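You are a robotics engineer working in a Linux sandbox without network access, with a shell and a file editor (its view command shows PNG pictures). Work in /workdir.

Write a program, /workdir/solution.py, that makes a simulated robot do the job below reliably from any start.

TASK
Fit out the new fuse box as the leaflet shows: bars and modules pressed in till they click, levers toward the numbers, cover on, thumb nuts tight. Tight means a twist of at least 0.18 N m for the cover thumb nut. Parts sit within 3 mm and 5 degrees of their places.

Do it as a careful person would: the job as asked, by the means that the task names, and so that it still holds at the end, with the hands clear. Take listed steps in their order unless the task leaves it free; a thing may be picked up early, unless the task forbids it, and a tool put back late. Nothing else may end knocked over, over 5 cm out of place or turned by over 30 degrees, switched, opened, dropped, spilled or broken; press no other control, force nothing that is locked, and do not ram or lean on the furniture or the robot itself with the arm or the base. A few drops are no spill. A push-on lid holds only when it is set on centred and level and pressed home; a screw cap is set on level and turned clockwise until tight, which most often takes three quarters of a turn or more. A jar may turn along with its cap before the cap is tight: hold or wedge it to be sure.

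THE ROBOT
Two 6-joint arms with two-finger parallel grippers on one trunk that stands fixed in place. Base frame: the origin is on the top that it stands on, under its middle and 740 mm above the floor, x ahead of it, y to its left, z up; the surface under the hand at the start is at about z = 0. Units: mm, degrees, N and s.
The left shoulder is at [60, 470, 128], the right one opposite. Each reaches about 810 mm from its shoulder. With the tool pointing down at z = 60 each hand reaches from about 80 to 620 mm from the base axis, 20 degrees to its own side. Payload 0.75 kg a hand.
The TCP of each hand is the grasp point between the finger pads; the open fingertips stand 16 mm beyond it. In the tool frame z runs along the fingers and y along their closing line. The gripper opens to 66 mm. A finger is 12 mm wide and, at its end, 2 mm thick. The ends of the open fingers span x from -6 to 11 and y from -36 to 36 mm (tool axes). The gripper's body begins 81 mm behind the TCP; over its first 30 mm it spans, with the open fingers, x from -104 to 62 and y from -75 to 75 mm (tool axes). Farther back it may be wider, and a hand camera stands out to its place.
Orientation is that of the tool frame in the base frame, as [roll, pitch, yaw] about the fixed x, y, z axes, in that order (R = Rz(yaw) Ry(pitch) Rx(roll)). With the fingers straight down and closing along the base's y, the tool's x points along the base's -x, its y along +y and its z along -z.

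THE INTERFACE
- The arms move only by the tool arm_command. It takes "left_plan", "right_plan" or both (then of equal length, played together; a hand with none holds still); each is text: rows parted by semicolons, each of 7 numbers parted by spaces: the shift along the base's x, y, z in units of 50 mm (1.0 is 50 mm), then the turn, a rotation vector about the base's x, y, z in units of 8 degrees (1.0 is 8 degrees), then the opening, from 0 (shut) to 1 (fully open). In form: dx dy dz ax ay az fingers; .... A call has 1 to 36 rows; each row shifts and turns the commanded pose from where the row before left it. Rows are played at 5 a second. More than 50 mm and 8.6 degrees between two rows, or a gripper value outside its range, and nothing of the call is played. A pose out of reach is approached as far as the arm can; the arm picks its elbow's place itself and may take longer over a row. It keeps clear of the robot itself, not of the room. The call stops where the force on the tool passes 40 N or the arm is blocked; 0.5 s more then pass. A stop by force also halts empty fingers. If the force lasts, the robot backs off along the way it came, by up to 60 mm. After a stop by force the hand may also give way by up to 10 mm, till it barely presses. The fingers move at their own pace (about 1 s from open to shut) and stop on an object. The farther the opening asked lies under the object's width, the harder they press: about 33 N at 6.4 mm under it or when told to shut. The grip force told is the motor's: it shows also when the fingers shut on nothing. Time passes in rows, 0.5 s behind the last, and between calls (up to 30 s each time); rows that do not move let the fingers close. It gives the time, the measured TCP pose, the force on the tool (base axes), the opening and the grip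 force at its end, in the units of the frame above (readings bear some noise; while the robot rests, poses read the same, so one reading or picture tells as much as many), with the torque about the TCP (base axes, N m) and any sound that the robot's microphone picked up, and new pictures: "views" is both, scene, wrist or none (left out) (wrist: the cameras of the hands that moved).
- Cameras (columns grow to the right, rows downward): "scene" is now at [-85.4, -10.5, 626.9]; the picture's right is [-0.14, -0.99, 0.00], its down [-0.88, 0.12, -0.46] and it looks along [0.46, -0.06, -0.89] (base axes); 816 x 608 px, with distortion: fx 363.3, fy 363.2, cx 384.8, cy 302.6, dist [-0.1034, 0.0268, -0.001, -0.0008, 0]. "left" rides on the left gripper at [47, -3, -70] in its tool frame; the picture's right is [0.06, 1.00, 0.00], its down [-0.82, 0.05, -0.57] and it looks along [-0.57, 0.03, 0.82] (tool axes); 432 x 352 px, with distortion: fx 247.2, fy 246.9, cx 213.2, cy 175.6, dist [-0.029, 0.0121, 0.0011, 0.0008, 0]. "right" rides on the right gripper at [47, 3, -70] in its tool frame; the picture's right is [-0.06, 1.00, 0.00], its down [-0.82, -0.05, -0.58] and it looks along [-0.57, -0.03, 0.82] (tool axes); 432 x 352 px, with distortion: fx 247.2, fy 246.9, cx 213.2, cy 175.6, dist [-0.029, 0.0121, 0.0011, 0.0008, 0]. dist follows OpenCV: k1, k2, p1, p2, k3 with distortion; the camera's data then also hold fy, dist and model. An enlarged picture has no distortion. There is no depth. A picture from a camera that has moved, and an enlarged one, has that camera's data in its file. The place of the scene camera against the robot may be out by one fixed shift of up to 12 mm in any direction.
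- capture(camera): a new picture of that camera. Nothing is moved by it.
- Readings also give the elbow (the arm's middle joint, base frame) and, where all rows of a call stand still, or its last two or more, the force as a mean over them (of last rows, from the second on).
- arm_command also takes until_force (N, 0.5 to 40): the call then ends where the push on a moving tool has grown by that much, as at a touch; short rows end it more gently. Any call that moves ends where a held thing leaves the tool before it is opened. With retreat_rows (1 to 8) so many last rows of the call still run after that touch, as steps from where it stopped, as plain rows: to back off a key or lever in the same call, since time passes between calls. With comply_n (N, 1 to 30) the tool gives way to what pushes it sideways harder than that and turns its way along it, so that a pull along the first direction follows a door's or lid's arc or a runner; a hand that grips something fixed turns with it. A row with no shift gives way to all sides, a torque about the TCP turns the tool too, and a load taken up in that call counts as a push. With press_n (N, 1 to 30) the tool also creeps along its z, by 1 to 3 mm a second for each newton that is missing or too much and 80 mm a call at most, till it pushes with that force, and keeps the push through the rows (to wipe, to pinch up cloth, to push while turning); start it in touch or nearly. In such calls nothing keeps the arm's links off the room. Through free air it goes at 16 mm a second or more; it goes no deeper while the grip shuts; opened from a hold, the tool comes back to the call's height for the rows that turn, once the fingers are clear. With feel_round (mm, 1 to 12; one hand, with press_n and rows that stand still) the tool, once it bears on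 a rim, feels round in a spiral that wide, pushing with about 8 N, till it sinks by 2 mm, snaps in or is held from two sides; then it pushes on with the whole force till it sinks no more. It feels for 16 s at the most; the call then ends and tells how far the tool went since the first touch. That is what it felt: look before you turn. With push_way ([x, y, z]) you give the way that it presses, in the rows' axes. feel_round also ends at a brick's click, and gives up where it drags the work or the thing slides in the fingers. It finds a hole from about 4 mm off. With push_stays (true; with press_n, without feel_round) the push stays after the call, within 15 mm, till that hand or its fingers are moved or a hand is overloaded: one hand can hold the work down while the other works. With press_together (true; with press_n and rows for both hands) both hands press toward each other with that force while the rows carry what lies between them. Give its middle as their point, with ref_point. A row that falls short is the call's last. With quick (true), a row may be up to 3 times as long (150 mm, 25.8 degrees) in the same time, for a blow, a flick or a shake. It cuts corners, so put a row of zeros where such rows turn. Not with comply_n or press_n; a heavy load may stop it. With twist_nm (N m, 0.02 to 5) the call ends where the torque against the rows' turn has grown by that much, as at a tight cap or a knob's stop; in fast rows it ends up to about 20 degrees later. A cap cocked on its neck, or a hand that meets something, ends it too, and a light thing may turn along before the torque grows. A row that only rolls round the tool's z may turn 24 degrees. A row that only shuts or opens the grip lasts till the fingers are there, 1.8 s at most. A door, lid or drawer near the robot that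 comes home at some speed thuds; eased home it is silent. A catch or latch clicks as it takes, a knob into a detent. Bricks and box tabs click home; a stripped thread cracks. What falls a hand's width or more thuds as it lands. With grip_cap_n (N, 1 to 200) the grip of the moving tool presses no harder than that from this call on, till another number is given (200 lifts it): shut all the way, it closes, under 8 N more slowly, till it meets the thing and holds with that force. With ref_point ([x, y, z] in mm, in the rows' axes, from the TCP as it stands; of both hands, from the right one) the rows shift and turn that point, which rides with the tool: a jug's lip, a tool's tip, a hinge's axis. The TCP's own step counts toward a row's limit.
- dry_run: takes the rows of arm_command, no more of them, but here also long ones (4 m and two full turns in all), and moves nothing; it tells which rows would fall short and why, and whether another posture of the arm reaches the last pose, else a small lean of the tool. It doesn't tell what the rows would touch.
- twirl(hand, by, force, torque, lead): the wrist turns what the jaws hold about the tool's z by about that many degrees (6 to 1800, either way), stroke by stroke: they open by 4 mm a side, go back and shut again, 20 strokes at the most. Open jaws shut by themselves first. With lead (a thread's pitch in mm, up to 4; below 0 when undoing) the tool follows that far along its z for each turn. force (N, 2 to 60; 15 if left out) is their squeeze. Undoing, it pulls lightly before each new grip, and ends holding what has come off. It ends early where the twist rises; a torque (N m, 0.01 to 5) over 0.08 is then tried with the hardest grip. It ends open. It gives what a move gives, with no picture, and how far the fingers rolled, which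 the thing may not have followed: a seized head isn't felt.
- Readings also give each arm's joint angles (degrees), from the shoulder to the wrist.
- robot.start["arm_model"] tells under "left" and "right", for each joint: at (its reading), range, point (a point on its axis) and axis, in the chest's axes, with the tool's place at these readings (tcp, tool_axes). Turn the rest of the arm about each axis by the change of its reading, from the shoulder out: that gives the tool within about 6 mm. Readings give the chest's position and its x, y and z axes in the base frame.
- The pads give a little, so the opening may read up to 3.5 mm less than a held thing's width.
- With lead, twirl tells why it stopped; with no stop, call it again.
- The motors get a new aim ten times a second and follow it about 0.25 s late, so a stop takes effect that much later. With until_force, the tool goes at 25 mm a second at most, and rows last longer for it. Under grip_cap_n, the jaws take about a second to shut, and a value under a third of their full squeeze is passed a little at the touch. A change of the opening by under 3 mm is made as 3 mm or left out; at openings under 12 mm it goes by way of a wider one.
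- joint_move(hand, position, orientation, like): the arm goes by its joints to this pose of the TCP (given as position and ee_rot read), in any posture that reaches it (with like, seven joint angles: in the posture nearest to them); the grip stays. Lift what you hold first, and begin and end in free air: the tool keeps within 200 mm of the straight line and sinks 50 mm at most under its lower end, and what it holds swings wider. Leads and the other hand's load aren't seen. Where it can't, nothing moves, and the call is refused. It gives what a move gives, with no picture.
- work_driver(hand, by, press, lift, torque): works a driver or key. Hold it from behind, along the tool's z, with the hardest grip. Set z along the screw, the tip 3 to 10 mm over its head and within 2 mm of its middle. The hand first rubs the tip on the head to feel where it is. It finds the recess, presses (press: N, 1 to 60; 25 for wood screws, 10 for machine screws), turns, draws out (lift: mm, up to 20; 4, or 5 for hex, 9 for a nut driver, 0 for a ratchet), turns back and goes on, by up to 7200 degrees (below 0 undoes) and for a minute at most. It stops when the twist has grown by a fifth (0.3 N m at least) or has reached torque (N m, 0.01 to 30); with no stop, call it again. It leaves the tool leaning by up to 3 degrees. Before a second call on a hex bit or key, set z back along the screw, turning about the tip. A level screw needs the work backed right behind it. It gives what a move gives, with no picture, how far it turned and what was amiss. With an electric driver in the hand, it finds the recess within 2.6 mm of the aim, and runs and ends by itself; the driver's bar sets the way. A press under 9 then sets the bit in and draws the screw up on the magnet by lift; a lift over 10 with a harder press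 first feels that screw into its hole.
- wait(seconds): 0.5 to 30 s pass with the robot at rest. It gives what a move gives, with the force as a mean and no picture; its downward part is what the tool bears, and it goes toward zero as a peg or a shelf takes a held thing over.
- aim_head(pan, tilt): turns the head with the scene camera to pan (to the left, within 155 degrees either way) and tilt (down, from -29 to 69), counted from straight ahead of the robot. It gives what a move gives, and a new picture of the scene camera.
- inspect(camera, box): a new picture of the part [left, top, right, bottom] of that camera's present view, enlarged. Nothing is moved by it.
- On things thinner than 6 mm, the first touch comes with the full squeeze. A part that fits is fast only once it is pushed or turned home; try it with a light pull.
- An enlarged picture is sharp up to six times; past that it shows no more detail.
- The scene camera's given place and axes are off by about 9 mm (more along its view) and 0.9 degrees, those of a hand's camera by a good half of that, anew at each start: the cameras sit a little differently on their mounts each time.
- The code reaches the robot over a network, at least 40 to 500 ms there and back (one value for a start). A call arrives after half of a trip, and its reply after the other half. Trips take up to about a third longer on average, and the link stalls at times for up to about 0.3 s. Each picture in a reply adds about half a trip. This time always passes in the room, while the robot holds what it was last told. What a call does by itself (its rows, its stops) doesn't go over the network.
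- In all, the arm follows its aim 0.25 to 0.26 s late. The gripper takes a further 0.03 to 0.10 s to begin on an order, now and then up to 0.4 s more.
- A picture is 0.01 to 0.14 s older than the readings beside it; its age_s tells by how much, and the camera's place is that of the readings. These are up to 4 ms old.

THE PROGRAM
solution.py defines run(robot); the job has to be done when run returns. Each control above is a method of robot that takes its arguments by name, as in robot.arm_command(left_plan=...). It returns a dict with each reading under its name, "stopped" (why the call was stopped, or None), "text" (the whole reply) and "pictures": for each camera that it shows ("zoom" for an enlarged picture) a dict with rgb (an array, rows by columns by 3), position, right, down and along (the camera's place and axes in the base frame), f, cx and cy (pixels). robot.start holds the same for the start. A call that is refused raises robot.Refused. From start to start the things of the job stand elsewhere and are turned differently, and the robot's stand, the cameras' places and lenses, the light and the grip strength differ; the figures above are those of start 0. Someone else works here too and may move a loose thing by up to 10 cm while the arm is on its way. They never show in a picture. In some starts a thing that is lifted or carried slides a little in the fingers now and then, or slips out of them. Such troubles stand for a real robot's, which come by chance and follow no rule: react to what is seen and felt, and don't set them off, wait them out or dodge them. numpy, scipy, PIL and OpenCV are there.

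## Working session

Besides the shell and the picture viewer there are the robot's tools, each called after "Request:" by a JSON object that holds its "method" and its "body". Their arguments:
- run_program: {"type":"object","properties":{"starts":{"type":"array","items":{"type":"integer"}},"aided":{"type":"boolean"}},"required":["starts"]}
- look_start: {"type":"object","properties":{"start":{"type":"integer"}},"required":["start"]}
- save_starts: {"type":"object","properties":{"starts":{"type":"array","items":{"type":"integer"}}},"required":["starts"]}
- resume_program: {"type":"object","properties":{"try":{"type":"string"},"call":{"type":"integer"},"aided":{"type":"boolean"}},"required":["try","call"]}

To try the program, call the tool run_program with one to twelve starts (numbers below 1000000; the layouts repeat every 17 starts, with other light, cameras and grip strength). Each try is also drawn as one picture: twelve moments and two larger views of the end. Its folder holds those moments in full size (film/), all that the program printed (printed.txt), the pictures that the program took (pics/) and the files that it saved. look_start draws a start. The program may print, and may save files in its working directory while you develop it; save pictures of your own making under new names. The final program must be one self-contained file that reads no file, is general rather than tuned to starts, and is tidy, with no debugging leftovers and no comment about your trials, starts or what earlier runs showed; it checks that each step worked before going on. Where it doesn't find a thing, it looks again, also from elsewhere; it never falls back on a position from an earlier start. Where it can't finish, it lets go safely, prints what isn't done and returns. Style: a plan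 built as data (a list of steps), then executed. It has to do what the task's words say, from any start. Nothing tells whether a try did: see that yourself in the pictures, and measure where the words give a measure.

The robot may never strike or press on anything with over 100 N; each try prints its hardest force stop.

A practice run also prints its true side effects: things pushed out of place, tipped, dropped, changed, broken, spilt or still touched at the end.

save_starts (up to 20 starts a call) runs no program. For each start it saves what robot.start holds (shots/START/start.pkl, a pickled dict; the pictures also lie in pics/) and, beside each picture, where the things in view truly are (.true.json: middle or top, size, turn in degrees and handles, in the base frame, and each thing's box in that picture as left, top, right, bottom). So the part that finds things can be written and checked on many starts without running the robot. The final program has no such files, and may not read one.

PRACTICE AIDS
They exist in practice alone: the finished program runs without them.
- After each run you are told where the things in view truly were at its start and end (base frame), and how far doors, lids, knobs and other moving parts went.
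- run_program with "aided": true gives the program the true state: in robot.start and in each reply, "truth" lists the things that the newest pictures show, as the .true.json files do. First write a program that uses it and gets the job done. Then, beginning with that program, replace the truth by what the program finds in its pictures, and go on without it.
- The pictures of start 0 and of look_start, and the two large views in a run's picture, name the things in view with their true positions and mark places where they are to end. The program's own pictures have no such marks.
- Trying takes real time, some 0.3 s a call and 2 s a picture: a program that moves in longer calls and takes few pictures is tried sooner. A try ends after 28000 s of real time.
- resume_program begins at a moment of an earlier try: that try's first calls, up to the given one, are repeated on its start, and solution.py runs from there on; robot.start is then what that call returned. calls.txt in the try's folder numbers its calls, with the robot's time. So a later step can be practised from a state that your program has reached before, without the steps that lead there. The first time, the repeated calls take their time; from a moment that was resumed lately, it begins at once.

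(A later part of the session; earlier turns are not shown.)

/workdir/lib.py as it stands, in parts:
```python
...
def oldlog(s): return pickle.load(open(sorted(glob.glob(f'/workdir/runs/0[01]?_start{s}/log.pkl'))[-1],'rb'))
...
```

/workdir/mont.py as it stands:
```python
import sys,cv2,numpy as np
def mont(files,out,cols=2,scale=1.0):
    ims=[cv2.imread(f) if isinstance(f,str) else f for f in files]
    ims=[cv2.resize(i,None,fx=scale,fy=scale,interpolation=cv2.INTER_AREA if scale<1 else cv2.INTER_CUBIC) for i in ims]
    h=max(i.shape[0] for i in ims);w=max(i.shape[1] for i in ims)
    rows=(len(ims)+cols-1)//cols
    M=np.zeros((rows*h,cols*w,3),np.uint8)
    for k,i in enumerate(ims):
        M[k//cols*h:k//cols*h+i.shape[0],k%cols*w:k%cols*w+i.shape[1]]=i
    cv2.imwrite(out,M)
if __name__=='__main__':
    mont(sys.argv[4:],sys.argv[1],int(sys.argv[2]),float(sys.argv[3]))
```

```bash
cd /workdir && cat src/a_geometry.py src/b_shapes.py
```

```text
"""Fits out the fuse box: terminal bars, modules, cover and thumb nuts.

The job is a list of steps (PLAN). For each step the part is found by matching its shape with the pictures, brought
to its seat by as few grips as its pose and the arms' reach allow, lined up under the hand's camera and fastened.
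Lengths are in millimetres and angles in degrees.
"""
import itertools
from dataclasses import dataclass, field
from functools import cached_property, lru_cache

import cv2
import numpy as np
from scipy.optimize import least_squares
from scipy.spatial import ConvexHull
from scipy.spatial.transform import Rotation

RANDOM = np.random.default_rng(0)


class Trouble(Exception):
    """Something did not go as planned."""


# ---------------------------------------------------------------------------
# Poses: 4 x 4 matrices, or stacks of them
# ---------------------------------------------------------------------------

def pose(position=(0, 0, 0), rotation=None):
    T = np.zeros(np.shape(position)[:-1] + (4, 4)) + np.eye(4)
    T[..., :3, 3] = position
    if rotation is not None:
        T[..., :3, :3] = rotation
    return T


def shift(x=0.0, y=0.0, z=0.0):
    return pose(np.stack(np.broadcast_arrays(x, y, z), -1))


def turn(axis, degrees):
    """A turn about axis 0, 1 or 2."""
    angle, i, j = np.radians(degrees), (axis + 1) % 3, (axis + 2) % 3
    T = np.zeros(np.shape(angle) + (4, 4)) + np.eye(4)
    T[..., i, i] = T[..., j, j] = np.cos(angle)
    T[..., j, i], T[..., i, j] = np.sin(angle), -np.sin(angle)
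    return T


def inverse(T):
    return np.linalg.inv(T)


def apply(T, points):
    """The points in the outer frame; for a stack of poses, one set of points each."""
    origin = T[..., None, :3, 3] if T.ndim > 2 else T[:3, 3]
    return np.asarray(points, float) @ np.swapaxes(T[..., :3, :3], -1, -2) + origin


def from_vector(v):
    """The pose with shift v[:3] and rotation vector v[3:]."""
    v = np.asarray(v, float)
    return pose(v[..., :3], Rotation.from_rotvec(v[..., 3:], degrees=True).as_matrix())


def difference(A, B):
    """The shift and the turn, in the outer axes, that take pose B to pose A."""
    between = Rotation.from_matrix(A[..., :3, :3] @ np.swapaxes(B[..., :3, :3], -1, -2))
    return np.concatenate([A[..., :3, 3] - B[..., :3, 3], between.as_rotvec(degrees=True)], -1)


def moved(T, v):
    """Pose T after a shift and a turn about its own origin, both in the outer axes."""
    step = from_vector(v)
    return pose(T[..., :3, 3] + step[..., :3, 3], step[..., :3, :3] @ T[..., :3, :3])


def raised(T, height):
    return shift(z=height) @ T


def size(v):
    return np.linalg.norm(v, axis=-1)


def unit(v):
    return v / (size(v)[..., None] + 1e-12)


def spreads(*sigmas, axes=None):
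    """The information matrix for these standard errors of shift and turn, along the axes of a pose."""
    R = np.kron(np.eye(2), np.eye(3) if axes is None else axes[:3, :3])
    return R @ np.diag(1.0 / np.square(sigmas)) @ R.T


DOWN = turn(1, 180)

# ---------------------------------------------------------------------------
# Arm kinematics. Joints: waist, shoulder, elbow, forearm roll, wrist, hand roll
# ---------------------------------------------------------------------------

SHOULDERS = {"left": np.array([60.0, 470.0, 128.0]), "right": np.array([60.0, -470.0, 128.0])}
UPPER_ARM, ELBOW_OFFSET, FOREARM, HAND_LENGTH = 300.0, 60.0, 300.0, 199.7
JOINT_LOW = np.array([-150.0, -75.0, 20.0, -115.0, 18.0, -168.0])
JOINT_HIGH = np.array([150.0, 70.0, 160.0, 115.0, 122.0, 168.0])


def joint_frames(shoulder, q):
    """Frames after each of the six joints, and the tool's."""
    q = np.moveaxis(np.asarray(q, float), -1, 0)
    steps = [pose(shoulder) @ turn(2, q[0]), turn(1, q[1]), shift(ELBOW_OFFSET, 0, UPPER_ARM) @ turn(1, q[2]),
             turn(2, q[3]), shift(z=FOREARM) @ turn(1, q[4]), turn(2, q[5]), shift(z=HAND_LENGTH)]
    return list(itertools.accumulate(steps, np.matmul))


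def tool_pose(shoulder, q):
    return joint_frames(shoulder, q)[-1]


def joints_for(shoulder, T):
    """Joint angles for a tool pose, with the elbow up; not numbers where it is too far."""
    wrist = T[..., :3, 3] - HAND_LENGTH * T[..., :3, 2] - shoulder
    upper, far = np.hypot(UPPER_ARM, ELBOW_OFFSET), size(wrist)
    line = np.arctan2(size(wrist[..., :2]), wrist[..., 2])
    with np.errstate(invalid="ignore"):
        first = line - np.arccos((upper ** 2 + far ** 2 - FOREARM ** 2) / (2 * upper * far))
        second = line + np.arccos((FOREARM ** 2 + far ** 2 - upper ** 2) / (2 * FOREARM * far))
    waist, lift = np.arctan2(wrist[..., 1], wrist[..., 0]), first - np.arctan2(ELBOW_OFFSET, UPPER_ARM)
    M = turn(1, -np.degrees(second)) @ turn(2, -np.degrees(waist)) @ T
    return np.degrees(np.stack([waist, lift, second - lift, np.arctan2(M[..., 1, 2], M[..., 0, 2]),
                                np.arccos(np.clip(M[..., 2, 2], -1, 1)), np.arctan2(M[..., 2, 1], -M[..., 2, 0])], -1))


def joint_margin(q):
    """Degrees left to the nearest limit. The wrist bends less where the gripper's back faces the forearm."""
    folded = JOINT_HIGH[4] - 0.45 * (np.abs(q[..., 5]) - 125.0) - q[..., 4]
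    return np.nan_to_num(np.minimum(np.minimum(q - JOINT_LOW, JOINT_HIGH - q).min(-1), folded), nan=-1e3)


def wrist_reach(q):
    """The level distance from the shoulder to the wrist."""
    lift, forearm = np.radians(q[..., 1]), np.radians(q[..., 1] + q[..., 2])
    return UPPER_ARM * np.sin(lift) + ELBOW_OFFSET * np.cos(lift) + FOREARM * np.sin(forearm)


# ---------------------------------------------------------------------------
# Shapes: rigid things made of convex, coloured pieces
# ---------------------------------------------------------------------------

COLOURS = {"table": (215, 175, 120), "wood": (170, 125, 75), "white": (215, 215, 215), "grey": (190, 190, 188),
           "floor": (160, 162, 162), "steel": (118, 121, 121), "copper": (130, 70, 48), "brass": (150, 110, 35),
           "dark": (45, 45, 46), "red": (200, 48, 48), "yellow": (215, 180, 40), "blue": (55, 100, 200),
           "orange": (215, 115, 40), "green": (70, 160, 70), "purple": (110, 50, 160), "slate": (135, 142, 152)}
COLOUR_NAMES = list(COLOURS)


def loft(colour, *levels):
    """A convex piece through rectangles (x0, x1, y0, y1, z)."""
    return np.array([(x, y, z) for x0, x1, y0, y1, z in levels for x in (x0, x1) for y in (y0, y1)], float), colour


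def block(colour, x0, x1, y0, y1, z0, z1):
    return loft(colour, (x0, x1, y0, y1, z0), (x0, x1, y0, y1, z1))


def rod(colour, x, y, radius, z0, z1, sides=16):
    angles = np.linspace(0, 2 * np.pi, sides, endpoint=False)
    return np.array([(x + radius * np.cos(a), y + radius * np.sin(a), z) for a in angles for z in (z0, z1)]), colour


def frame(colour, x, y, outer, inner, z0, z1):
    """Four blocks round an opening; outer and inner are half lengths and half widths."""
    (a, b), (c, d) = outer, inner
    return [block(colour, x - a, x + a, y - b, y - d, z0, z1), block(colour, x - a, x + a, y + d, y + b, z0, z1),
            block(colour, x - a, x - c, y - d, y + d, z0, z1), block(colour, x + c, x + a, y - d, y + d, z0, z1)]


class Shape:
    """Planes for ray casting, and samples of the edges and faces for matching with pictures."""

    def __init__(self, pieces, spacing=2.0):
        self.pieces, self.spacing = pieces, spacing
        self.vertices = np.vstack([vertices for vertices, _ in pieces])
        self.low, self.high = self.vertices.min(0), self.vertices.max(0)
        self.middle, self.span = (self.low + self.high) / 2, size(self.high - self.low)
        self.hulls = [ConvexHull(vertices) for vertices, _ in pieces]
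        planes = [np.unique(hull.equations.round(4) + 0.0, axis=0) for hull in self.hulls]
        self.planes = np.vstack(planes).astype(np.float32)
        self.first_plane = np.cumsum([0] + [len(p) for p in planes[:-1]])
        self.plane_piece = np.repeat(np.arange(len(planes)), [len(p) for p in planes])
        self.colours = np.array([COLOUR_NAMES.index(colour) for _, colour in pieces])

    def gaps(self, points):
        """For each point and piece, how far the point lies outside it (negative inside)."""
        heights = np.asarray(points, np.float32) @ self.planes[:, :3].T + self.planes[:, 3]
        return np.maximum.reduceat(heights, self.first_plane, axis=1)

    def piece_at(self, points):
        gaps = self.gaps(points)
        return np.where(gaps.min(1) < 0, gaps.argmin(1), -1)

    def cast(self, origin, rays):
        """Where rays first meet the shape, in ray lengths (inf for a miss), and on which plane."""
        rays = np.asarray(rays, np.float32)
        depth, plane = np.full(len(rays), np.inf), np.zeros(len(rays), int)
        with np.errstate(divide="ignore", invalid="ignore"):
            ends = (np.array([self.low, self.high])[:, None] - origin) / rays
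        near = np.flatnonzero(np.maximum(ends.min(0).max(1), 0) <= ends.max(0).min(1) + 1e-4)
        if len(near):
            rate = self.planes[:, :3] @ rays[near].T
            rate[np.abs(rate) < 1e-6] = 1e-6
            reach = -(self.planes[:, :3] @ np.float32(origin) + self.planes[:, 3])[:, None] / rate
            inward, outward = np.where(rate < 0, reach, np.float32(0)), np.where(rate > 0, reach, np.float32(np.inf))
            spans = list(zip(self.first_plane, [*self.first_plane[1:], len(self.planes)]))
            enter = np.array([inward[a:b].max(0) for a, b in spans])
            enter[enter >= np.array([outward[a:b].min(0) for a, b in spans])] = np.inf
            depth[near] = enter.min(0)
            plane[near] = np.where(self.plane_piece[:, None] == enter.argmin(0), inward, -1).argmax(0)
        return depth, plane

    def sees(self, eye, points):
        """Which points on the shape are in sight from the eye."""
        return self.cast(eye, points - eye)[0] > 1.0 - 0.8 / size(points - eye)

    @cached_property
    def edges(self):
        """Points on the edges, their directions and the normals of the two faces that meet there."""
        rows = []
        for index, hull in enumerate(self.hulls):
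            for a, b in zip(np.repeat(np.arange(len(hull.neighbors)), 3), hull.neighbors.ravel()):
                if a < b and size(hull.equations[a] - hull.equations[b]) > 1e-3:
                    start, end = hull.points[np.intersect1d(hull.simplices[a], hull.simplices[b])]
                    count = max(1, round(size(end - start) / self.spacing))
                    rows += [(index, *start + (end - start) * (k + 0.5) / count, *unit(end - start),
                              *hull.equations[a, :3], *hull.equations[b, :3]) for k in range(count)]
        piece, points, ways, first, second = np.split(np.array(rows), [1, 4, 7, 10], axis=1)
        cosine = np.sum(first * second, 1, keepdims=True)
        over_first = self.piece_at(points + 0.3 * unit(first * cosine - second) + 0.05 * first)
        over_second = self.piece_at(points + 0.3 * unit(second * cosine - first) + 0.05 * second)
        other = np.maximum(over_first, over_second)
        seam = (other >= 0) & (self.colours[other] == self.colours[piece[:, 0].astype(int)])
        keep = ((over_first < 0) | (over_second < 0)) & ~seam
        return points[keep], ways[keep], np.stack([first, second], 1)[keep]

    def edges_seen(self, eye, index):
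        """Which of these edge samples show as an outline or a crease from the eye."""
        points, normals = self.edges[0][index], self.edges[2][index]
        facing = np.einsum("nij,nj->ni", normals, eye - points)
        sharp = np.sum(normals[:, 0] * normals[:, 1], 1) < 0.9
        seen = (facing.max(1) > 0) & ((facing.min(1) <= 0) | sharp)
        seen[seen] = self.sees(eye, points[seen])
        return seen

    @cached_property
    def sketch(self):
        """A few face and edge samples, and how much each counts when seen from each of many directions."""
        heights, angles = np.linspace(-0.99, 0.99, 110), np.arange(110) * np.pi * (3 - np.sqrt(5))
        directions = np.c_[np.sqrt(1 - heights ** 2)[:, None] * np.c_[np.cos(angles), np.sin(angles)], heights]
        eyes = self.middle + 4 * self.span * directions
        points, planes = [], []
        for eye in eyes:
            rays = RANDOM.uniform(self.low, self.high, (40, 3)) - eye
            depth, plane = self.cast(eye, rays)
            hit = np.isfinite(depth)
            points.append(eye + rays[hit] * depth[hit, None])
            planes.append(plane[hit])
        points, planes = np.vstack(points), np.concatenate(planes)
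        colours = self.colours[self.plane_piece[planes]]
        share = np.bincount(colours)[colours] ** -0.4
        faces = RANDOM.choice(len(points), 150, replace=False, p=share / share.sum())
        facing = np.clip(2 * directions @ self.planes[planes[faces], :3].T, 0, 1)
        face_weights = facing * [self.sees(eye, points[faces]) for eye in eyes]
        edges = np.linspace(0, len(self.edges[0]) - 1, 200).astype(int)
        edge_weights = np.array([self.edges_seen(eye, edges) for eye in eyes], float)
        return Sketch(directions, points[faces], colours[faces], face_weights, self.edges[0][edges],
                      self.edges[1][edges], edge_weights)


@dataclass
class Sketch:
    directions: np.ndarray
    face_points: np.ndarray
    face_colours: np.ndarray
    face_weights: np.ndarray
    edge_points: np.ndarray
    edge_ways: np.ndarray
    edge_weights: np.ndarray
```

```bash
cd /workdir && cat src/c_parts.py
```

```text
# ---------------------------------------------------------------------------
# The things of the job. The base's x runs along the rail toward slot 10, its y away from the numbers
# ---------------------------------------------------------------------------

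SIDES = (-1, 1)
SLOT_PITCH, STUD_X, STUD_Y, HOLDER_X, HOLDER_Y = 18.0, 98.0, -60.0, 46.0, 61.6
FLOOR, RAIL_TOP, BLADE_TOP, HOLDER_FLOOR, HOLDER_TOP, POST_TOP, STUD_TOP = 23.0, 29.0, 32.8, 30.0, 41.0, 71.2, 81.0
FINGER_END = np.array([3.4, 0.0, 16.0])


def base_pieces():
    pieces = [block("wood", -135, 135, -98, 98, 0, 18), block("floor", -114.3, 114.3, -79.2, 79.2, 18, FLOOR),
              *frame("white", 0, 0, (116.9, 81.8), (114.3, 79.2), 18, 38.6),
              block("steel", -100.5, 100.5, -17, 17, FLOOR, RAIL_TOP)]
    pieces += [block("copper", x - 0.5, x + 0.5, 24, 34.8, FLOOR, BLADE_TOP) for x in (np.arange(10) - 4.5) * SLOT_PITCH]
    for side in SIDES:
        x = side * HOLDER_X
        pieces += [block("white", x - 38.2, x + 38.2, HOLDER_Y - 10.7, HOLDER_Y + 10.7, FLOOR, HOLDER_FLOOR),
                   *frame("white", x, HOLDER_Y, (38.2, 10.7), (35.5, 8.0), HOLDER_FLOOR, HOLDER_TOP),
                   rod("white", side * 104, 60, 6, FLOOR, POST_TOP), rod("white", side * STUD_X, STUD_Y, 7, FLOOR, POST_TOP),
                   rod("brass", side * STUD_X, STUD_Y, 2.9, POST_TOP, STUD_TOP, 12)]
    return pieces


def module_pieces(slots, nose, lever=None):
    """A body on two feet, one of them slit for the blades; on top the nose with its lever and label."""
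    w = slots * SLOT_PITCH / 2 - 0.4
    pieces = [block("grey", -w, w, -40.5, 40.5, 10, 44), block(nose, -w, w, -22.5, 22.5, 44, 65.6),
              loft("grey", (0.8 - w, w - 0.8, -40.5, -19.5, 0), (-w, w, -40.5, -17.9, 2.2), (-w, w, -40.5, -17.9, 10))]
    blades = (np.arange(slots) - (slots - 1) / 2) * SLOT_PITCH
    pieces += [loft("grey", (a + 0.8, b - 0.8, 19.5, 40.5, 0), (a, b, 17.9, 40.5, 2.2), (a, b, 17.9, 40.5, 10))
               for a, b in zip([-w, *blades + 1.1], [*blades - 1.1, w])]
    if lever:
        pieces += [loft(lever, (1.9 - w, w - 1.9, -18, -7.6, 65.6), (1.9 - w, w - 1.9, -18, -13, 74)),
                   block("white", 1.4 - w, w - 1.4, 3, 19.1, 65.6, 66.3)]
    return pieces


def bar_pieces(colour):
    return [loft(colour, (-34, 34, -6, 6, 0), (-35, 35, -7, 7, 1.6), (-35, 35, -7, 7, 18)),
            block("brass", -31, 31, -4, 4, 18, 22.8), *(rod("grey", x, 0, 2.4, 22.8, 24.4, 6) for x in np.arange(-3, 4) * 8.5)]


def cover_pieces():
    return [*frame("white", 0, 0, (121, 86), (118, 83), 0, 41), *frame("white", 0, 0, (121, 86), (91, 23.5), 41, 44),
            block("slate", -45, 45, -59.7, -44, 44, 61.2),
            *(rod("dark", side * STUD_X, STUD_Y, 4, 44, 44.2, 12) for side in SIDES)]


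def finger_pieces(opening, padding=0.0):
    levels = ((-1.6, 8.4, 0.0, 1.5, 16), (-14.8, 16.2, 3.6, 18.4, -22))
    if padding:
        levels = (levels[0], (-22, 24, 4.0, 28.0, -42), (-22, 24, 4.0, 30.0, -62))
    return [loft("dark", *((x0 - padding, x1 + padding, side * (opening / 2 + inner - padding),
                            side * (opening / 2 + outer + padding), z + padding) for x0, x1, inner, outer, z in levels))
            for side in SIDES]


@lru_cache(maxsize=None)
def fingers(opening):
    """The fingers as they hide things from the hand's camera."""
    return Shape(finger_pieces(opening, 1.5))


GRIPPER_BODY = Shape([block("dark", -32, 30, -77, 77, -102, -78), block("dark", -107, -32, -26, 26, -135, -88),
                      block("dark", 30, 64, -14, 14, -94, -66), block("dark", -40, 38, -32, 32, -225, -102)], 15)


@dataclass(eq=False)
class Grip:
    """A way to hold a part: the tool's pose in the part's frame."""
    T: np.ndarray
    width: float
    opening: float
    cost: float = 0.0
    final: bool = False
    slack: float = 3.0


def grips(end, way, width, opening, **notes):
    """The two grips that bring the fingers' ends to a point, with the tool turned by `way` from straight down."""
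    return [Grip(pose(end) @ way @ DOWN @ turn(2, flip) @ pose(-FINGER_END), width, opening, **notes) for flip in (0, 180)]


def module_grips(slots):
    """By the ends of the nose: from above, and slanting from either side."""
    found = []
    for lean in (0, 15, -15, 30, -30, 45, -45, 60, -60, 75, -75, 90, -90):
        sine = np.sin(np.radians(lean))
        end = (-sine * (4.0 if slots == 1 else 1.0), 0, 48.0 + 4.5 * abs(sine) + max(0.0, abs(lean) - 55) / 6)
        found += grips(end, turn(1, lean), 45, 59, cost=min(abs(lean), 45) / 15, final=abs(lean) <= 15)
    return found


def bar_grips():
    """Across the body when it stands; across body and brass when it lies; by the brass's ends to stand it up."""
    found = []
    for lean in (0, 18, -18, 35, -35):
        low = 5.0 * abs(np.sin(np.radians(lean)))
        found += grips((0, 0, 9.0 + low), turn(1, lean), 14, 26, cost=abs(lean) / 12, final=abs(lean) < 20)
        for side in SIDES:
            found += grips((0, side * (3.5 - low), 11.5), turn(0, side * 90) @ turn(1, lean), 23, 36, cost=abs(lean) / 12)
    for side, lean in itertools.product(SIDES, (38, 46, 54, 62)):
        sine, cosine = np.sin(np.radians(lean)), np.cos(np.radians(lean))
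        found += grips((0, side * (2.0 - 5.0 * cosine + 2.5), 18.6 + 5.0 * sine), turn(0, side * lean) @ turn(2, 90), 62, 66, slack=0.8)
    return found


def nut_grips():
    return [grip for yaw in range(0, 180, 30) for lean in (0, 20, -20, 35, -35)
            for grip in grips(apply(turn(2, yaw), (0, 0, 5.0 + abs(lean) / 15)), turn(2, yaw) @ turn(1, lean), 26, 40,
                              cost=abs(lean) / 10, final=lean == 0)]


def cover_grips():
    return [grip for lean in (0, 15, -15, 30, -30)
            for grip in grips((0, -52, 46.0 + abs(lean) / 12), turn(1, lean), 16, 30, cost=abs(lean) / 10, final=True)]


@dataclass(eq=False)
class Kind:
    """A shape, the colour that gives it away, the ways it can rest and be held, and the turns that change nothing."""
    shape: Shape
    colour: str
    sides: tuple = (np.eye(4),)
    grips: list = field(default_factory=list)
    symmetries: tuple = (0,)

    @cached_property
    def rests(self):
        """Its poses on the table, with its middle over the origin."""
        turned = [apply(side, self.shape.vertices) for side in self.sides]
        return np.array([pose(-np.r_[(v.min(0) + v.max(0))[:2] / 2, v[:, 2].min()]) @ side
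                         for v, side in zip(turned, self.sides)])


def module(slots, nose, lever=None):
    sides = (np.eye(4), turn(1, -90), turn(1, 90))
    return Kind(Shape(module_pieces(slots, nose, lever), 1.5), nose, sides, module_grips(slots))


def bar(colour):
    return Kind(Shape(bar_pieces(colour), 1.2), colour, (np.eye(4), turn(0, 90)), bar_grips(), (0, 180))


BASE = Kind(Shape(base_pieces(), 2.5), "steel")
LEAFLET = Kind(Shape([loft("white", (-96.5, 96.5, -210, 210, 0), (-1.5, 1.5, -210, 210, 265))], 6), "white")
COVER = Kind(Shape(cover_pieces(), 2.5), "slate", grips=cover_grips())
NUT = Kind(Shape([rod("dark", 0, 0, 12.7, 5.8, 17, 24), rod("dark", 0, 0, 7, 0, 5.8)], 1.2), "dark", grips=nut_grips(),
           symmetries=tuple(range(0, 360, 30)))


@dataclass(eq=False)
class Step:
    """One part of the leaflet: its seat on the base, and how it is fastened there."""
    name: str
    kind: Kind
    seat: np.ndarray
    fastening: str


def slot(first, last=None):
    return shift(((first + (last or first)) / 2 - 5.5) * SLOT_PITCH, 0, FLOOR)


PLAN = [
    Step("neutral bar", bar("blue"), shift(-HOLDER_X, HOLDER_Y, HOLDER_FLOOR), "click"),
    Step("earth bar", bar("green"), shift(HOLDER_X, HOLDER_Y, HOLDER_FLOOR), "click"),
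    Step("main switch", module(2, "red", "dark"), slot(1, 2), "click"),
    Step("earth leakage switch", module(2, "dark", "white"), slot(3, 4), "click"),
    Step("yellow breaker", module(1, "yellow", "dark"), slot(5), "click"),
    Step("blue breaker", module(1, "blue", "dark"), slot(6), "click"),
    Step("orange breaker", module(1, "orange", "dark"), slot(7), "click"),
    Step("green breaker", module(1, "green", "dark"), slot(8), "click"),
    Step("purple breaker", module(1, "purple", "dark"), slot(9), "click"),
    Step("blank module", module(1, "white"), slot(10), "click"),
    Step("cover", COVER, shift(0, 0, POST_TOP - 41), "rest"),
    Step("first thumb nut", NUT, shift(-STUD_X, STUD_Y, POST_TOP + 3), "screw"),
    Step("second thumb nut", NUT, shift(STUD_X, STUD_Y, POST_TOP + 3), "screw"),
]
```

```bash
cd /workdir && cat src/d_vision.py lib.py u1.py
```

```text
# ---------------------------------------------------------------------------
# Pictures
# ---------------------------------------------------------------------------

def camera_pose(picture):
    axes = np.column_stack([picture["right"], picture["down"], picture["along"]])
    return pose(picture["position"], Rotation.from_matrix(axes).as_matrix())


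def tone_of(rgb):
    """Colours on a scale on which a change of light is only a shift."""
    return np.log(np.asarray(rgb, np.float32) + 40.0)


PALETTE = np.array(list(COLOURS.values()), float)


def sample(image, pixels):
    """Interpolated values of an image at an (n, m, 2) array of pixels; zero outside it."""
    return cv2.remap(image, pixels.astype(np.float32), None, cv2.INTER_LINEAR)


class View:
    """An undistorted picture, with the best guess of where its camera was.

    `things` are always pairs of a shape and its pose."""

    def __init__(self, picture, T=None, cast=None):
        self.rgb = np.ascontiguousarray(picture["rgb"])
        self.height, self.width = self.rgb.shape[:2]
        self.f, self.centre = picture["f"], np.array([picture["cx"], picture["cy"]])
        self.T = camera_pose(picture) if T is None else T
        self.tone = cv2.GaussianBlur(tone_of(self.rgb), (0, 0), 0.8)
        self.known_cast, self.maps = cast, {}

    @property
    def eye(self):
        return self.T[:3, 3]

    def project(self, points):
        local = (points - self.eye) @ self.T[:3, :3]
        return self.centre + self.f * local[..., :2] / np.maximum(local[..., 2:], 1.0)

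    def rays(self, pixels):
        flat = (np.asarray(pixels, float) - self.centre) / self.f
        return np.concatenate([flat, np.ones(flat.shape[:-1] + (1,))], -1) @ self.T[:3, :3].T

    def on_plane(self, pixels, height):
        rays = self.rays(pixels)
        return self.eye + rays * ((height - self.eye[2]) / np.minimum(rays[..., 2], -1e-3))[..., None]

    def shows(self, pixels, border=3):
        return np.all((pixels > border) & (pixels < np.array([self.width, self.height]) - 1 - border), -1)

    def scale(self, point):
        """Pixels to the millimetre at a point."""
        return self.f / size(point - self.eye)

    def hidden(self, points, things):
        behind = np.zeros(len(points), bool)
        for shape, T in things:
            behind |= ~shape.sees(apply(inverse(T), self.eye), apply(inverse(T), points))
        return behind

    def render(self, pixels, things):
        """For each pixel the thing that it should show (-1 for the table), its colour and its shading."""
        rays, nearest = self.rays(pixels), np.full(len(pixels), np.inf)
        which, colours, shade = np.full(len(pixels), -1), np.zeros(len(pixels), int), np.ones(len(pixels))
        for index, (shape, T) in enumerate(things):
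            depth, plane = shape.cast(apply(inverse(T), self.eye), rays @ T[:3, :3])
            front = depth < nearest
            which[front], nearest[front] = index, depth[front]
            colours[front] = shape.colours[shape.plane_piece[plane[front]]]
            shade[front] = 0.78 + 0.22 * (shape.planes[plane[front], :3] @ T[2, :3])
        return which, colours, shade

    def silhouette(self, things, grow=0):
        mask = np.zeros((self.height, self.width), np.uint8)
        for shape, T in things:
            for vertices, _ in shape.pieces:
                corners = np.clip(self.project(apply(T, vertices)), -1e4, 1e4).round().astype(np.int32)
                cv2.fillConvexPoly(mask, cv2.convexHull(corners), 1)
        return cv2.dilate(mask, np.ones((2 * grow + 1,) * 2, np.uint8)) > 0

    @cached_property
    def cast(self):
        """The tint and brightness of the picture, judged by the table."""
        if self.known_cast is not None:
            return self.known_cast
        off = self.tone[::4, ::4].reshape(-1, 3) - tone_of(COLOURS["table"])
        cast = np.zeros(3)
        for _ in range(6):
            rest = off - cast
            weight = np.exp(-0.5 * ((rest.std(1) / 0.08) ** 2 + (rest.mean(1) / 0.3) ** 2))
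            cast = weight @ off / (weight.sum() + 1.0)
        return cast

    def likeness(self, colour):
        """How much each pixel looks like a colour, from 0 to 1, with room for shade and glare."""
        if colour not in self.maps:
            tone = tone_of(PALETTE[colour])
            tint, off = tone - tone.mean(), self.tone - np.float32(self.cast + tone)
            cover = 0.3 ** 2 * np.ones((3, 3)) + 0.33 ** 2 * np.outer(tint, tint) + 0.075 ** 2 * np.eye(3)
            cover += 0.25 ** 2 * np.outer(*[tone_of(COLOURS["table"]) - tone_of(COLOURS["table"]).mean()] * 2) * (size(tint) < 0.1)
            far = np.sum(cv2.transform(off, np.linalg.inv(np.linalg.cholesky(cover))) ** 2, -1)
            self.maps[colour] = 1.0 / (1.0 + (far / 5.0) ** 3)
        return self.maps[colour]

    def slopes(self, blur):
        if ("slopes", blur) not in self.maps:
            smooth = cv2.GaussianBlur(self.tone, (0, 0), blur)
            self.maps["slopes", blur] = cv2.Sobel(smooth, -1, 1, 0) / 8, cv2.Sobel(smooth, -1, 0, 1) / 8
        return self.maps["slopes", blur]

    def ridges(self, blur):
        """The strength of the edges times the cosine and sine of twice their direction, spread by `blur` pixels."""
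        if ("ridges", blur) not in self.maps:
            x, y = self.slopes(0.3)
            xx, yy, xy = np.sum(x * x, -1), np.sum(y * y, -1), np.sum(x * y, -1)
            double = np.dstack([yy - xx, -2 * xy]) / (xx + yy + 0.03 ** 2)[..., None]
            double = cv2.GaussianBlur(double, (0, 0), blur) * max(1.0, 0.7 * blur)
            self.maps["ridges", blur] = double / np.maximum(size(double), 1.0)[..., None]
        return self.maps["ridges", blur]


# ---------------------------------------------------------------------------
# Fitting a shape to pictures by its edges
# ---------------------------------------------------------------------------

def agreement(step, expected, faint):
    """How much a step in tone looks like an edge with the expected step, from 0 to 1."""
    squared = np.sum(step * step, -1)
    lean = np.sum(step * expected, -1) / np.sqrt(squared + 1e-8) - 0.35 * size(expected)
    return squared / (squared + faint ** 2) * np.clip(0.55 + lean / 0.15, 0, 1)


class Outline:
    """The edges of a thing that a view should show, and the step in tone across each."""

    def __init__(self, view, shape, T, others=(), most=500):
        points, ways, _ = shape.edges
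        index = np.flatnonzero(view.shows(view.project(apply(T, points))))
        index = index[::1 + len(index) // (3 * most)]
        index = index[shape.edges_seen(apply(inverse(T), view.eye), index)]
        index = index[~view.hidden(apply(T, points[index]), others)]
        self.view, self.local, self.ways = view, points[index], ways[index]
        self.place(T)
        sides = np.vstack([self.pixels + 0.7 * self.normals, self.pixels - 0.7 * self.normals])
        _, colours, shade = view.render(sides, [(shape, T), *others])
        self.steps = np.subtract(*tone_of(PALETTE[colours] * shade[:, None]).reshape(2, -1, 3))
        self.offsets = self.strengths = None

    def place(self, T):
        points = apply(T, self.local)
        self.pixels = self.view.project(points)
        self.along = unit(self.view.project(points + self.ways @ T[:3, :3].T * 0.2) - self.pixels)
        self.normals = self.along[:, ::-1] * (1, -1)

    def search(self, T, reach):
        """Finds the candidate edges within `reach` pixels across each sample."""
        self.place(T)
        steps = np.arange(-reach - 2, reach + 2.01, 0.5)
        line = self.pixels[:, None] + steps[:, None] * self.normals[:, None]
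        corner = (self.view.width - 1, self.view.height - 1)
        profile = sum(sample(self.view.tone, np.clip(line + side * self.along[:, None], 0, corner)) for side in (-1.5, 0, 1.5))
        change = (profile[:, 2:] - profile[:, :-2]) / 3
        slope = size(change)
        before, here, after = slope[:, :-4], slope[:, 2:-2], slope[:, 4:]
        peak = (here >= slope[:, 1:-3]) & (here > slope[:, 3:-1])
        self.offsets = steps[3:-3] + np.clip((after - before) / (2 * (2 * here - before - after) + 1e-6), -0.5, 0.5)
        self.strengths = peak * agreement(change[:, 2:-2], self.steps[:, None], 0.04)

    def match(self, T, spread):
        """Distances to the most likely edges, their weights, and the rates by a small move of the thing."""
        points = apply(T, self.local)
        distance = self.offsets - np.sum((self.view.project(points) - self.pixels) * self.normals, 1)[:, None]
        weight = self.strengths * np.exp(-0.5 * (distance / spread) ** 2)
        best = (np.arange(len(points)), weight.argmax(1))
        local = (points - self.view.eye) @ self.view.T[:3, :3]
        rate = np.c_[self.normals, -np.sum(self.normals * local[:, :2], 1) / local[:, 2]] * self.view.f / local[:, 2:]
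        rate = rate @ self.view.T[:3, :3].T
        return distance[best], weight[best], np.c_[rate, np.radians(np.cross(points - T[:3, 3], rate))]


@dataclass
class Fit:
    """A fitted pose, how well it is known, and the share of its edges that were found."""
    T: np.ndarray
    information: np.ndarray
    quality: float


def fit_edges(view, shape, T, prior, others=(), reaches=(8, 4, 2), expected=None):
    """Moves the shape from T till its edges meet the view's. `prior` weighs the pose `expected` (T unless given)."""
    expected = T if expected is None else expected
    fit = Fit(T, np.zeros((6, 6)), 0.0)
    for stage, reach in enumerate(reaches):
        if stage % 2 == 0:
            outline = Outline(view, shape, T, others)
        if len(outline.local) < 12:
            break
        outline.search(T, reach)
        for spread in np.geomspace(reach / 1.5, max(reach / 4, 0.8), 4):
            distance, weight, rate = outline.match(T, spread)
            scaled = weight / (0.3 * spread ** 2) / max(1.0, len(weight) / 80.0)
            information = rate.T @ (rate * scaled[:, None])
            pull = rate.T @ (scaled * distance) + prior @ difference(expected, T)
            T = moved(T, np.linalg.solve(information + prior, pull))
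            fit = Fit(T, information, float(weight.mean()))
    return fit


def hunt(view, shape, T, prior, others=()):
    """The pose near T, within the prior's spread, whose edges agree best with the view; by a narrowing search."""
    outline = Outline(view, shape, T, others, 110)
    if len(outline.local) < 12:
        return T
    normals = outline.normals[None, :, :, None].astype(np.float32)
    factor = np.linalg.cholesky(np.linalg.inv(prior))
    pixels = np.sqrt(np.mean(np.sum(np.square(outline_rates(outline, T) @ factor), 1)))
    blurs = [blur for blur in (6.0, 4.5, 3.0) if blur < pixels / 2] + [2.4, 1.8, 1.4, 1.0, 1.0]
    moves = RANDOM.standard_normal((int(np.clip(100 * pixels, 500, 3000)), 6)) @ factor.T
    for blur in blurs:
        slopes, seen = view.slopes(blur), view.project(apply(moved(T, moves), outline.local))
        change = sample(slopes[0], seen) * normals[:, :, 0] + sample(slopes[1], seen) * normals[:, :, 1]
        score = agreement(change, outline.steps, 0.07 / blur).mean(1) - 0.002 * np.sum(moves @ prior * moves, 1)
        best = moves[np.argsort(-score)[:16]]
        moves = np.vstack([best, np.repeat(best, 20, 0) + RANDOM.standard_normal((320, 16)) / 8 @ (best - best.mean(0))])
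    return moved(T, best[0])


def outline_rates(outline, T):
    outline.search(T, 1)
    return outline.match(T, 1.0)[2]


def colour_match(view, shape, T, others=()):
    """The share of the thing's pixels that have its colours, with its rarer colours counting more."""
    corners = view.project(apply(T, shape.vertices))
    pixels = RANDOM.uniform(corners.min(0), corners.max(0), (1500, 2))
    pixels = pixels[view.shows(pixels)]
    which, colours, _ = view.render(pixels, [(shape, T), *others])
    shares, weights = [], []
    for colour in np.unique(colours[which == 0]):
        own = pixels[(which == 0) & (colours == colour)]
        shares.append(sample(view.likeness(colour), own[None]).mean())
        weights.append(np.sqrt(len(own)))
    return float(np.average(shares, weights=weights)) if shares else 0.0


# ---------------------------------------------------------------------------
# Searching a picture for a thing that rests on the table
# ---------------------------------------------------------------------------

TABLE_LOW, TABLE_HIGH = np.array([-40.0, -1000.0]), np.array([720.0, 1000.0])


def resemblance(view, shape, poses, blur, with_edges=True):
    """How well the shape matches the view's colours and edges at each of many poses."""
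    sketch = shape.sketch
    eyes = apply(inverse(poses), view.eye[None])[:, 0]
    side = np.argmax(unit(eyes - shape.middle) @ sketch.directions.T, 1)
    pixels, weights = view.project(apply(poses, sketch.face_points)), sketch.face_weights[side]
    likeness = np.zeros(weights.shape)
    for colour in np.unique(sketch.face_colours):
        own = sketch.face_colours == colour
        likeness[:, own] = sample(view.likeness(colour), pixels[:, own])
    weights = weights * np.where(view.shows(pixels), 1.0, 0.15)
    score = np.sum(likeness * weights, 1) / (weights.sum(1) + 1e-6)
    if not with_edges:
        return score
    pixels = view.project(apply(poses, sketch.edge_points))
    x, y = np.moveaxis(unit(view.project(apply(poses, sketch.edge_points + sketch.edge_ways)) - pixels), -1, 0)
    ridges = sample(view.ridges(blur), pixels)
    weights = sketch.edge_weights[side] * np.where(view.shows(pixels), 1.0, 0.15)
    found = np.maximum(ridges[..., 0] * (x * x - y * y) + ridges[..., 1] * 2 * x * y, -0.2)
    return (score + np.sum(found * weights, 1) / (weights.sum(1) + 1e-6)) / 2


def guesses(view, kind, allowed, count):
    """Random poses on the table that put the thing's telling colour on pixels of that colour."""
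    colour, sketch = COLOUR_NAMES.index(kind.colour), kind.shape.sketch
    rows, columns = np.nonzero((view.likeness(colour) > 0.5) & allowed)
    pixels = np.c_[columns, rows]
    ground = view.on_plane(pixels, 20.0)[:, :2]
    pixels = pixels[np.all((ground > TABLE_LOW) & (ground < TABLE_HIGH), 1)]
    if not len(pixels):
        return np.zeros((0, 4, 4))
    count = min(count, 400 + 8 * len(pixels))
    poses = turn(2, RANDOM.uniform(0, 360, count)) @ kind.rests[RANDOM.integers(len(kind.rests), size=count)]
    own = sketch.face_points[sketch.face_colours == colour]
    points = apply(poses, own[RANDOM.integers(len(own), size=count), None])[:, 0]
    return pose(view.on_plane(pixels[RANDOM.integers(len(pixels), size=count)], points[:, 2]) - points) @ poses


def distinct(kind, poses, scores, count, apart):
    """The best poses, leaving out those that differ from a better one by less than `apart` of the thing's size."""
    marks = apply(poses, np.array([kind.shape.low, kind.shape.high, kind.shape.middle])).reshape(len(poses), -1)
    scores, chosen = scores.copy(), []
    while len(chosen) < count and scores.max() > -1:
        chosen.append(scores.argmax())
        scores[size(marks - marks[chosen[-1]]) < apart * kind.shape.span] = -1
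    return poses[chosen]


def search(view, kind, allowed, count=6000, keep=6):
    """The most likely poses of a thing on the table, best first, starting from the allowed pixels."""
    shape, poses = kind.shape, guesses(view, kind, allowed, count)
    if not len(poses):
        return poses
    blur = max(1.0, round(shape.span * view.scale(poses[:, :3, 3].mean(0)) / 40))
    poses = poses[np.argsort(-resemblance(view, shape, poses, blur, False))[:count // 3]]
    poses = distinct(kind, poses, resemblance(view, shape, poses, blur), 60, 0.2)
    for step, survivors in ((0.06, 50), (0.05, 36), (0.035, 24), (0.025, 16), (0.015, 12), (0.01, keep)):
        x, y, yaw = RANDOM.standard_normal((3, len(poses), 16)) * step * (np.arange(16) > 0)
        middles = pose(apply(poses, shape.middle[None]))
        tried = middles @ shift(x * shape.span * 0.7, y * shape.span * 0.7) @ turn(2, yaw * 150) @ inverse(middles) @ poses[:, None]
        scores = resemblance(view, shape, tried.reshape(-1, 4, 4), blur if step > 0.02 else max(1.0, blur / 2)).reshape(-1, 16)
        poses = distinct(kind, tried[np.arange(len(poses)), scores.argmax(1)], scores.max(1), survivors, 0.15)
    return poses
"""dev: load the sources into one namespace"""
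import os;os.environ['OPENBLAS_NUM_THREADS']='1'
import glob,pickle,time,sys
for f in sorted(glob.glob('/workdir/src/*.py')): exec(compile(open(f).read(),f,'exec'))
from mont import mont
cv2.setNumThreads(1)
np.set_printoptions(suppress=True,linewidth=200,precision=2)
def draw(view,things,scale=2,crop=None,others=(),r=12):
    im=cv2.resize(view.rgb[:,:,::-1],None,fx=scale,fy=scale,interpolation=cv2.INTER_CUBIC)
    for k,(sh,T) in enumerate(things):
        o=Outline(view,sh,T,[t for t in things if t[1] is not T]+list(others),5000)
        for u,v in (o.pixels+0.5)*scale-0.5: cv2.circle(im,(int(u*16),int(v*16)),r,[(255,0,255),(0,255,0),(255,128,0),(0,0,255)][k%4],-1,cv2.LINE_AA,4)
    if crop is not None:
        sh,T=things[0];uv=view.project(apply(T,sh.vertices))*scale;a=np.maximum(uv.min(0)-crop,0).astype(int);b=(uv.max(0)+crop).astype(int)
        im=im[a[1]:b[1],a[0]:b[0]]
    return im
def oldlog(s): return pickle.load(open(sorted(glob.glob(f'/workdir/runs/0[01]?_start{s}/log.pkl'))[-1],'rb'))
KINDS={s.name:s.kind for s in PLAN}
from lib import *
ims=[]
order=['cover','main switch','yellow breaker','blue breaker','orange breaker','green breaker','purple breaker','earth leakage switch','neutral bar','earth bar','blank module','first thumb nut','second thumb nut']
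for s in map(int,sys.argv[1:]):
    L=oldlog(s);v=View(L['full']);known=[];t0=time.time();print(s,v.cast,v.f)
    for name,k in [('base',BASE)]+[('leaf',LEAFLET)]*3+[(n,KINDS[n]) for n in order]:
        t1=time.time();P=search(v,k,~v.silhouette(known,2))
        if not len(P): print(name,'none');continue
        sc=resemblance(v,k.shape,P,1.0);known.append((k.shape,P[0]))
        print(f'{name[:10]} {sc[:3]} {time.time()-t1:.1f}s',end='; ')
    print(time.time()-t0);ims.append(draw(v,known,1.2,r=9)[40:600])
mont(ims,'view/a.png',2)
```

```bash
cd /workdir && cat > v1.py <<'EOF'
from lib import *
L=oldlog(23);print(L.keys());
cv2.imwrite('view/a.png',cv2.resize(L['full']['rgb'][:,:,::-1],None,fx=2,fy=2,interpolation=cv2.INTER_CUBIC))
for t in L['truth']: print(t)
print(L['start'].keys() if 'start' in L else None)
EOF
python3 v1.py; cat dev1.py; cat solution.py
```

```text
dict_keys(['scene', 'truth', 'start', 'zoom', 'wrist', 'full', 'leaflet'])
{'name': 'fuse box base', 'centre': [231.0, -258.0, 42.0], 'size': [270.0, 196.0, 83.0], 'yaw': 94.0, 'tilt': 0, 'foot_top_z': [0.0, 83.0]}
{'name': 'fuse box cover', 'centre': [180.0, 66.0, 31.0], 'size': [242.0, 172.0, 62.0], 'yaw': -179.0, 'tilt': 0, 'foot_top_z': [0.0, 62.0]}
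{'name': 'neutral terminal bar', 'centre': [367.0, -31.0, 7.0], 'size': [70.0, 14.0, 23.0], 'yaw': -8.0, 'tilt': 90, 'foot_top_z': [0.0, 14.0]}
{'name': 'earth terminal bar', 'centre': [375.0, 88.0, 7.0], 'size': [70.0, 14.0, 23.0], 'yaw': 144.0, 'tilt': 90, 'foot_top_z': [0.0, 14.0]}
{'name': 'main switch', 'centre': [401.0, -629.0, 18.0], 'size': [35.0, 81.0, 74.0], 'yaw': -1.0, 'tilt': 90, 'foot_top_z': [0.0, 35.0]}
{'name': 'earth leakage switch', 'centre': [386.0, -514.0, 18.0], 'size': [35.0, 81.0, 74.0], 'yaw': -167.0, 'tilt': 90, 'foot_top_z': [0.0, 35.0]}
{'name': 'circuit breaker', 'centre': [267.0, -520.0, 37.0], 'size': [17.0, 81.0, 74.0], 'yaw': -89.0, 'tilt': 0, 'foot_top_z': [0.0, 74.0]}
{'name': 'circuit breaker', 'centre': [239.0, -437.0, 37.0], 'size': [17.0, 81.0, 74.0], 'yaw': -92.0, 'tilt': 0, 'foot_top_z': [0.0, 74.0]}
{'name': 'circuit breaker', 'centre': [154.0, -647.0, 37.0], 'size': [17.0, 81.0, 74.0], 'yaw': -79.0, 'tilt': 0, 'foot_top_z': [0.0, 74.0]}
{'name': 'circuit breaker', 'centre': [281.0, -476.0, 37.0], 'size': [17.0, 81.0, 74.0], 'yaw': -90.0, 'tilt': 0, 'foot_top_z': [0.0, 74.0]}
{'name': 'circuit breaker', 'centre': [208.0, -553.0, 37.0], 'size': [17.0, 81.0, 74.0], 'yaw': -90.0, 'tilt': 0, 'foot_top_z': [0.0, 74.0]}
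{'name': 'blank module', 'centre': [257.0, -634.0, 9.0], 'size': [17.0, 81.0, 66.0], 'yaw': 70.0, 'tilt': 90, 'foot_top_z': [0.0, 17.0]}
{'name': 'cover thumb nut', 'centre': [135.0, -67.0, 9.0], 'size': [26.0, 25.0, 17.0], 'yaw': 24.0, 'tilt': 0, 'foot_top_z': [0.0, 17.0]}
{'name': 'cover thumb nut', 'centre': [392.0, -410.0, 9.0], 'size': [26.0, 25.0, 17.0], 'yaw': -122.0, 'tilt': 0, 'foot_top_z': [0.0, 17.0]}
{'name': 'gearbox cover', 'centre': [230.0, -951.0, 53.0], 'size': [178.0, 104.0, 93.0], 'yaw': -90.0, 'tilt': 0, 'foot_top_z': [6.0, 99.0]}
{'name': 'stripped gear', 'centre': [220.0, -760.0, 10.0], 'size': [60.0, 60.0, 20.0], 'yaw': -90.0, 'tilt': 0, 'foot_top_z': [0.0, 20.0]}
dict_keys(['stopped', 'text', 'time_s', 'left_position', 'left_ee_rot', 'left_force', 'left_moment', 'left_gripper_width', 'left_finger_force', 'left_joint angles', 'left_elbow', 'right_position', 'right_ee_rot', 'right_force', 'right_moment', 'right_gripper_width', 'right_finger_force', 'right_joint angles', 'right_elbow', 'chest position', 'chest axes', 'head pan, tilt', 'truth', 'pictures', 'arm_model'])
exec(open('/workdir/old/src0/a_geometry.py').read())
import pickle
def rd(r,h): return pose(r[h+'_position'],Rotation.from_euler('xyz',r[h+'_ee_rot'],degrees=True).as_matrix())
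def rq(r,h):
    q=np.array(r[h+'_joint angles'])[[0,1,3,4,5,6]]
    return q*(np.array([-1,1,1,-1,1,-1]) if h=='left' else 1)
DOWN=turn(1,180)
def fmt(rows): return ';'.join(' '.join('%.5f'%v for v in r) for r in rows)
class Arm:
    def __init__(s,robot,h):
        s.robot=robot;s.h=h;s.r=robot.start;s.T=rd(s.r,h);s.g=min(1,s.r[h+'_gripper_width']/66)
    def torows(s,Ts,g=None,hold=0):
        g=s.g if g is None else g; s.g=g
        rows=[]
        for T in Ts:
            d=difference(T,s.T); s.T=T; rows.append(list(d[:3]/50)+list(d[3:]/8)+[g])
        return rows+[[0]*6+[g]]*hold
    def jrows(s,T,g=None,hold=0,step=45,ang=8):
        q0=joints_for(s.h,s.T);q1=joints_for(s.h,T) if np.ndim(T)==2 else np.array(T,float)
        assert joint_margin(q1)>-5,q1
        for n in range(1,200):
            Ts=[tool_pose(s.h,q0+(q1-q0)*k/n) for k in range(n+1)]
            D=np.array([difference(a,b) for a,b in zip(Ts[1:],Ts)])
            if np.linalg.norm(D[:,:3],axis=1).max()<step and np.linalg.norm(D[:,3:],axis=1).max()<ang: break
        return s.torows(Ts[1:],g,hold)
    def lrows(s,T,g=None,hold=0,step=30,ang=7):
        d=difference(T,s.T);n=int(max(1,np.ceil(size(d[:3])/step),np.ceil(size(d[3:])/ang)))
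        return s.torows([moved(s.T,d*k/n) for k in range(1,n+1)],g,hold)
    def play(s,rows,**kw):
        for i in range(0,len(rows),36):
            s.r=s.robot.arm_command(**{s.h+'_plan':fmt(rows[i:i+36])},**kw)
            if s.r['stopped']: print('stopped',s.r['stopped']);break
        return s.r
    def jgo(s,T,g=None,hold=0,**kw): return s.play(s.jrows(T,g,hold),**kw)
    def go(s,T,g=None,hold=0,step=30,**kw): return s.play(s.lrows(T,g,hold,step),**kw)
    def meas(s): return rd(s.r,s.h)
    def show(s,tag=''):
        T=s.meas()
        print(tag,s.r['time_s'],'pos',T[:3,3],'err',np.round(difference(T,s.T),1),'F',s.r[s.h+'_force'],'w',s.r[s.h+'_gripper_width'],s.r['stopped'] or '')
from dev0 import proj,boxat
def both(robot,a,b,ra,rb):
    n=max(len(ra),len(rb));ra=ra+[[0]*6+[a.g]]*(n-len(ra));rb=rb+[[0]*6+[b.g]]*(n-len(rb))
    for i in range(0,n,36):
        a.r=b.r=robot.arm_command(**{a.h+'_plan':fmt(ra[i:i+36]),b.h+'_plan':fmt(rb[i:i+36])})
def park(robot,L,R):
    ra=L.jrows([joints_for('left',L.T)[0],-15,80,0,105,0]);rb=R.jrows([joints_for('right',R.T)[0],-15,80,0,105,0])
    ra+=L.jrows([80,-15,80,0,105,0]);rb+=R.jrows([-80,-15,80,0,105,0])
    both(robot,L,R,ra,rb)
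import sys; sys.path.insert(0,'/workdir')
from dev1 import *
def run(robot):
    A={h:Arm(robot,h) for h in HANDS}
    for a in A.values(): a.T[:3,:3]=DOWN[:3,:3]
    park(robot,A['left'],A['right'])
    log=[]
    sc=robot.capture(camera='scene')
    leaf=[t for t in robot.start['truth'] if t['name']=='fuse box leaflet']
    out={'scene':sc['pictures']['scene'],'truth':sc['truth'],'full':robot.inspect(camera='scene',box=[0,0,816,608])['pictures']['zoom']}
    out['leaflet']=robot.inspect(camera='scene',box=boxat(out['scene'],np.array(leaf[0]['centre'])-[45,0,0],140*out['scene']['f']/420))['pictures']['zoom']
    rng=np.random.default_rng(0)
    for h,a in A.items():
        s=1 if h=='left' else -1
        a.jgo([-30*s,-15,80,0,105,0]);n=0
        while n<14:
            lean=turn(2,rng.uniform(0,360));lean=lean@turn(1,rng.choice([0,0,0,15,30,45]))@inverse(lean)
            T=pose([rng.uniform(170,360),s*rng.uniform(-120,400),rng.uniform(165,190)])@lean@turn(2,rng.uniform(0,360))@DOWN
            q=joints_for(h,T)
            if joint_margin(q)<6: continue
            n+=1
            a.jgo(T,hold=0);log.append((h,'long',a.T,a.r))
            for sg in (1,-1):
                a.play(a.torows([tool_pose(h,q-sg*np.array([2.5,2.5,-2.5,3,3,3])*k) for k in (0.5,1,1,1,0.7,0.45,0.25,0.1,0)]));log.append((h,sg,a.T,a.r))
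                log.append((h,2*sg,a.T,robot.wait(seconds=1.5)))
        a.jgo([80*s,-15,80,0,105,0],1)
    out['log']=log
    pickle.dump(out,open('log.pkl','wb'))
```

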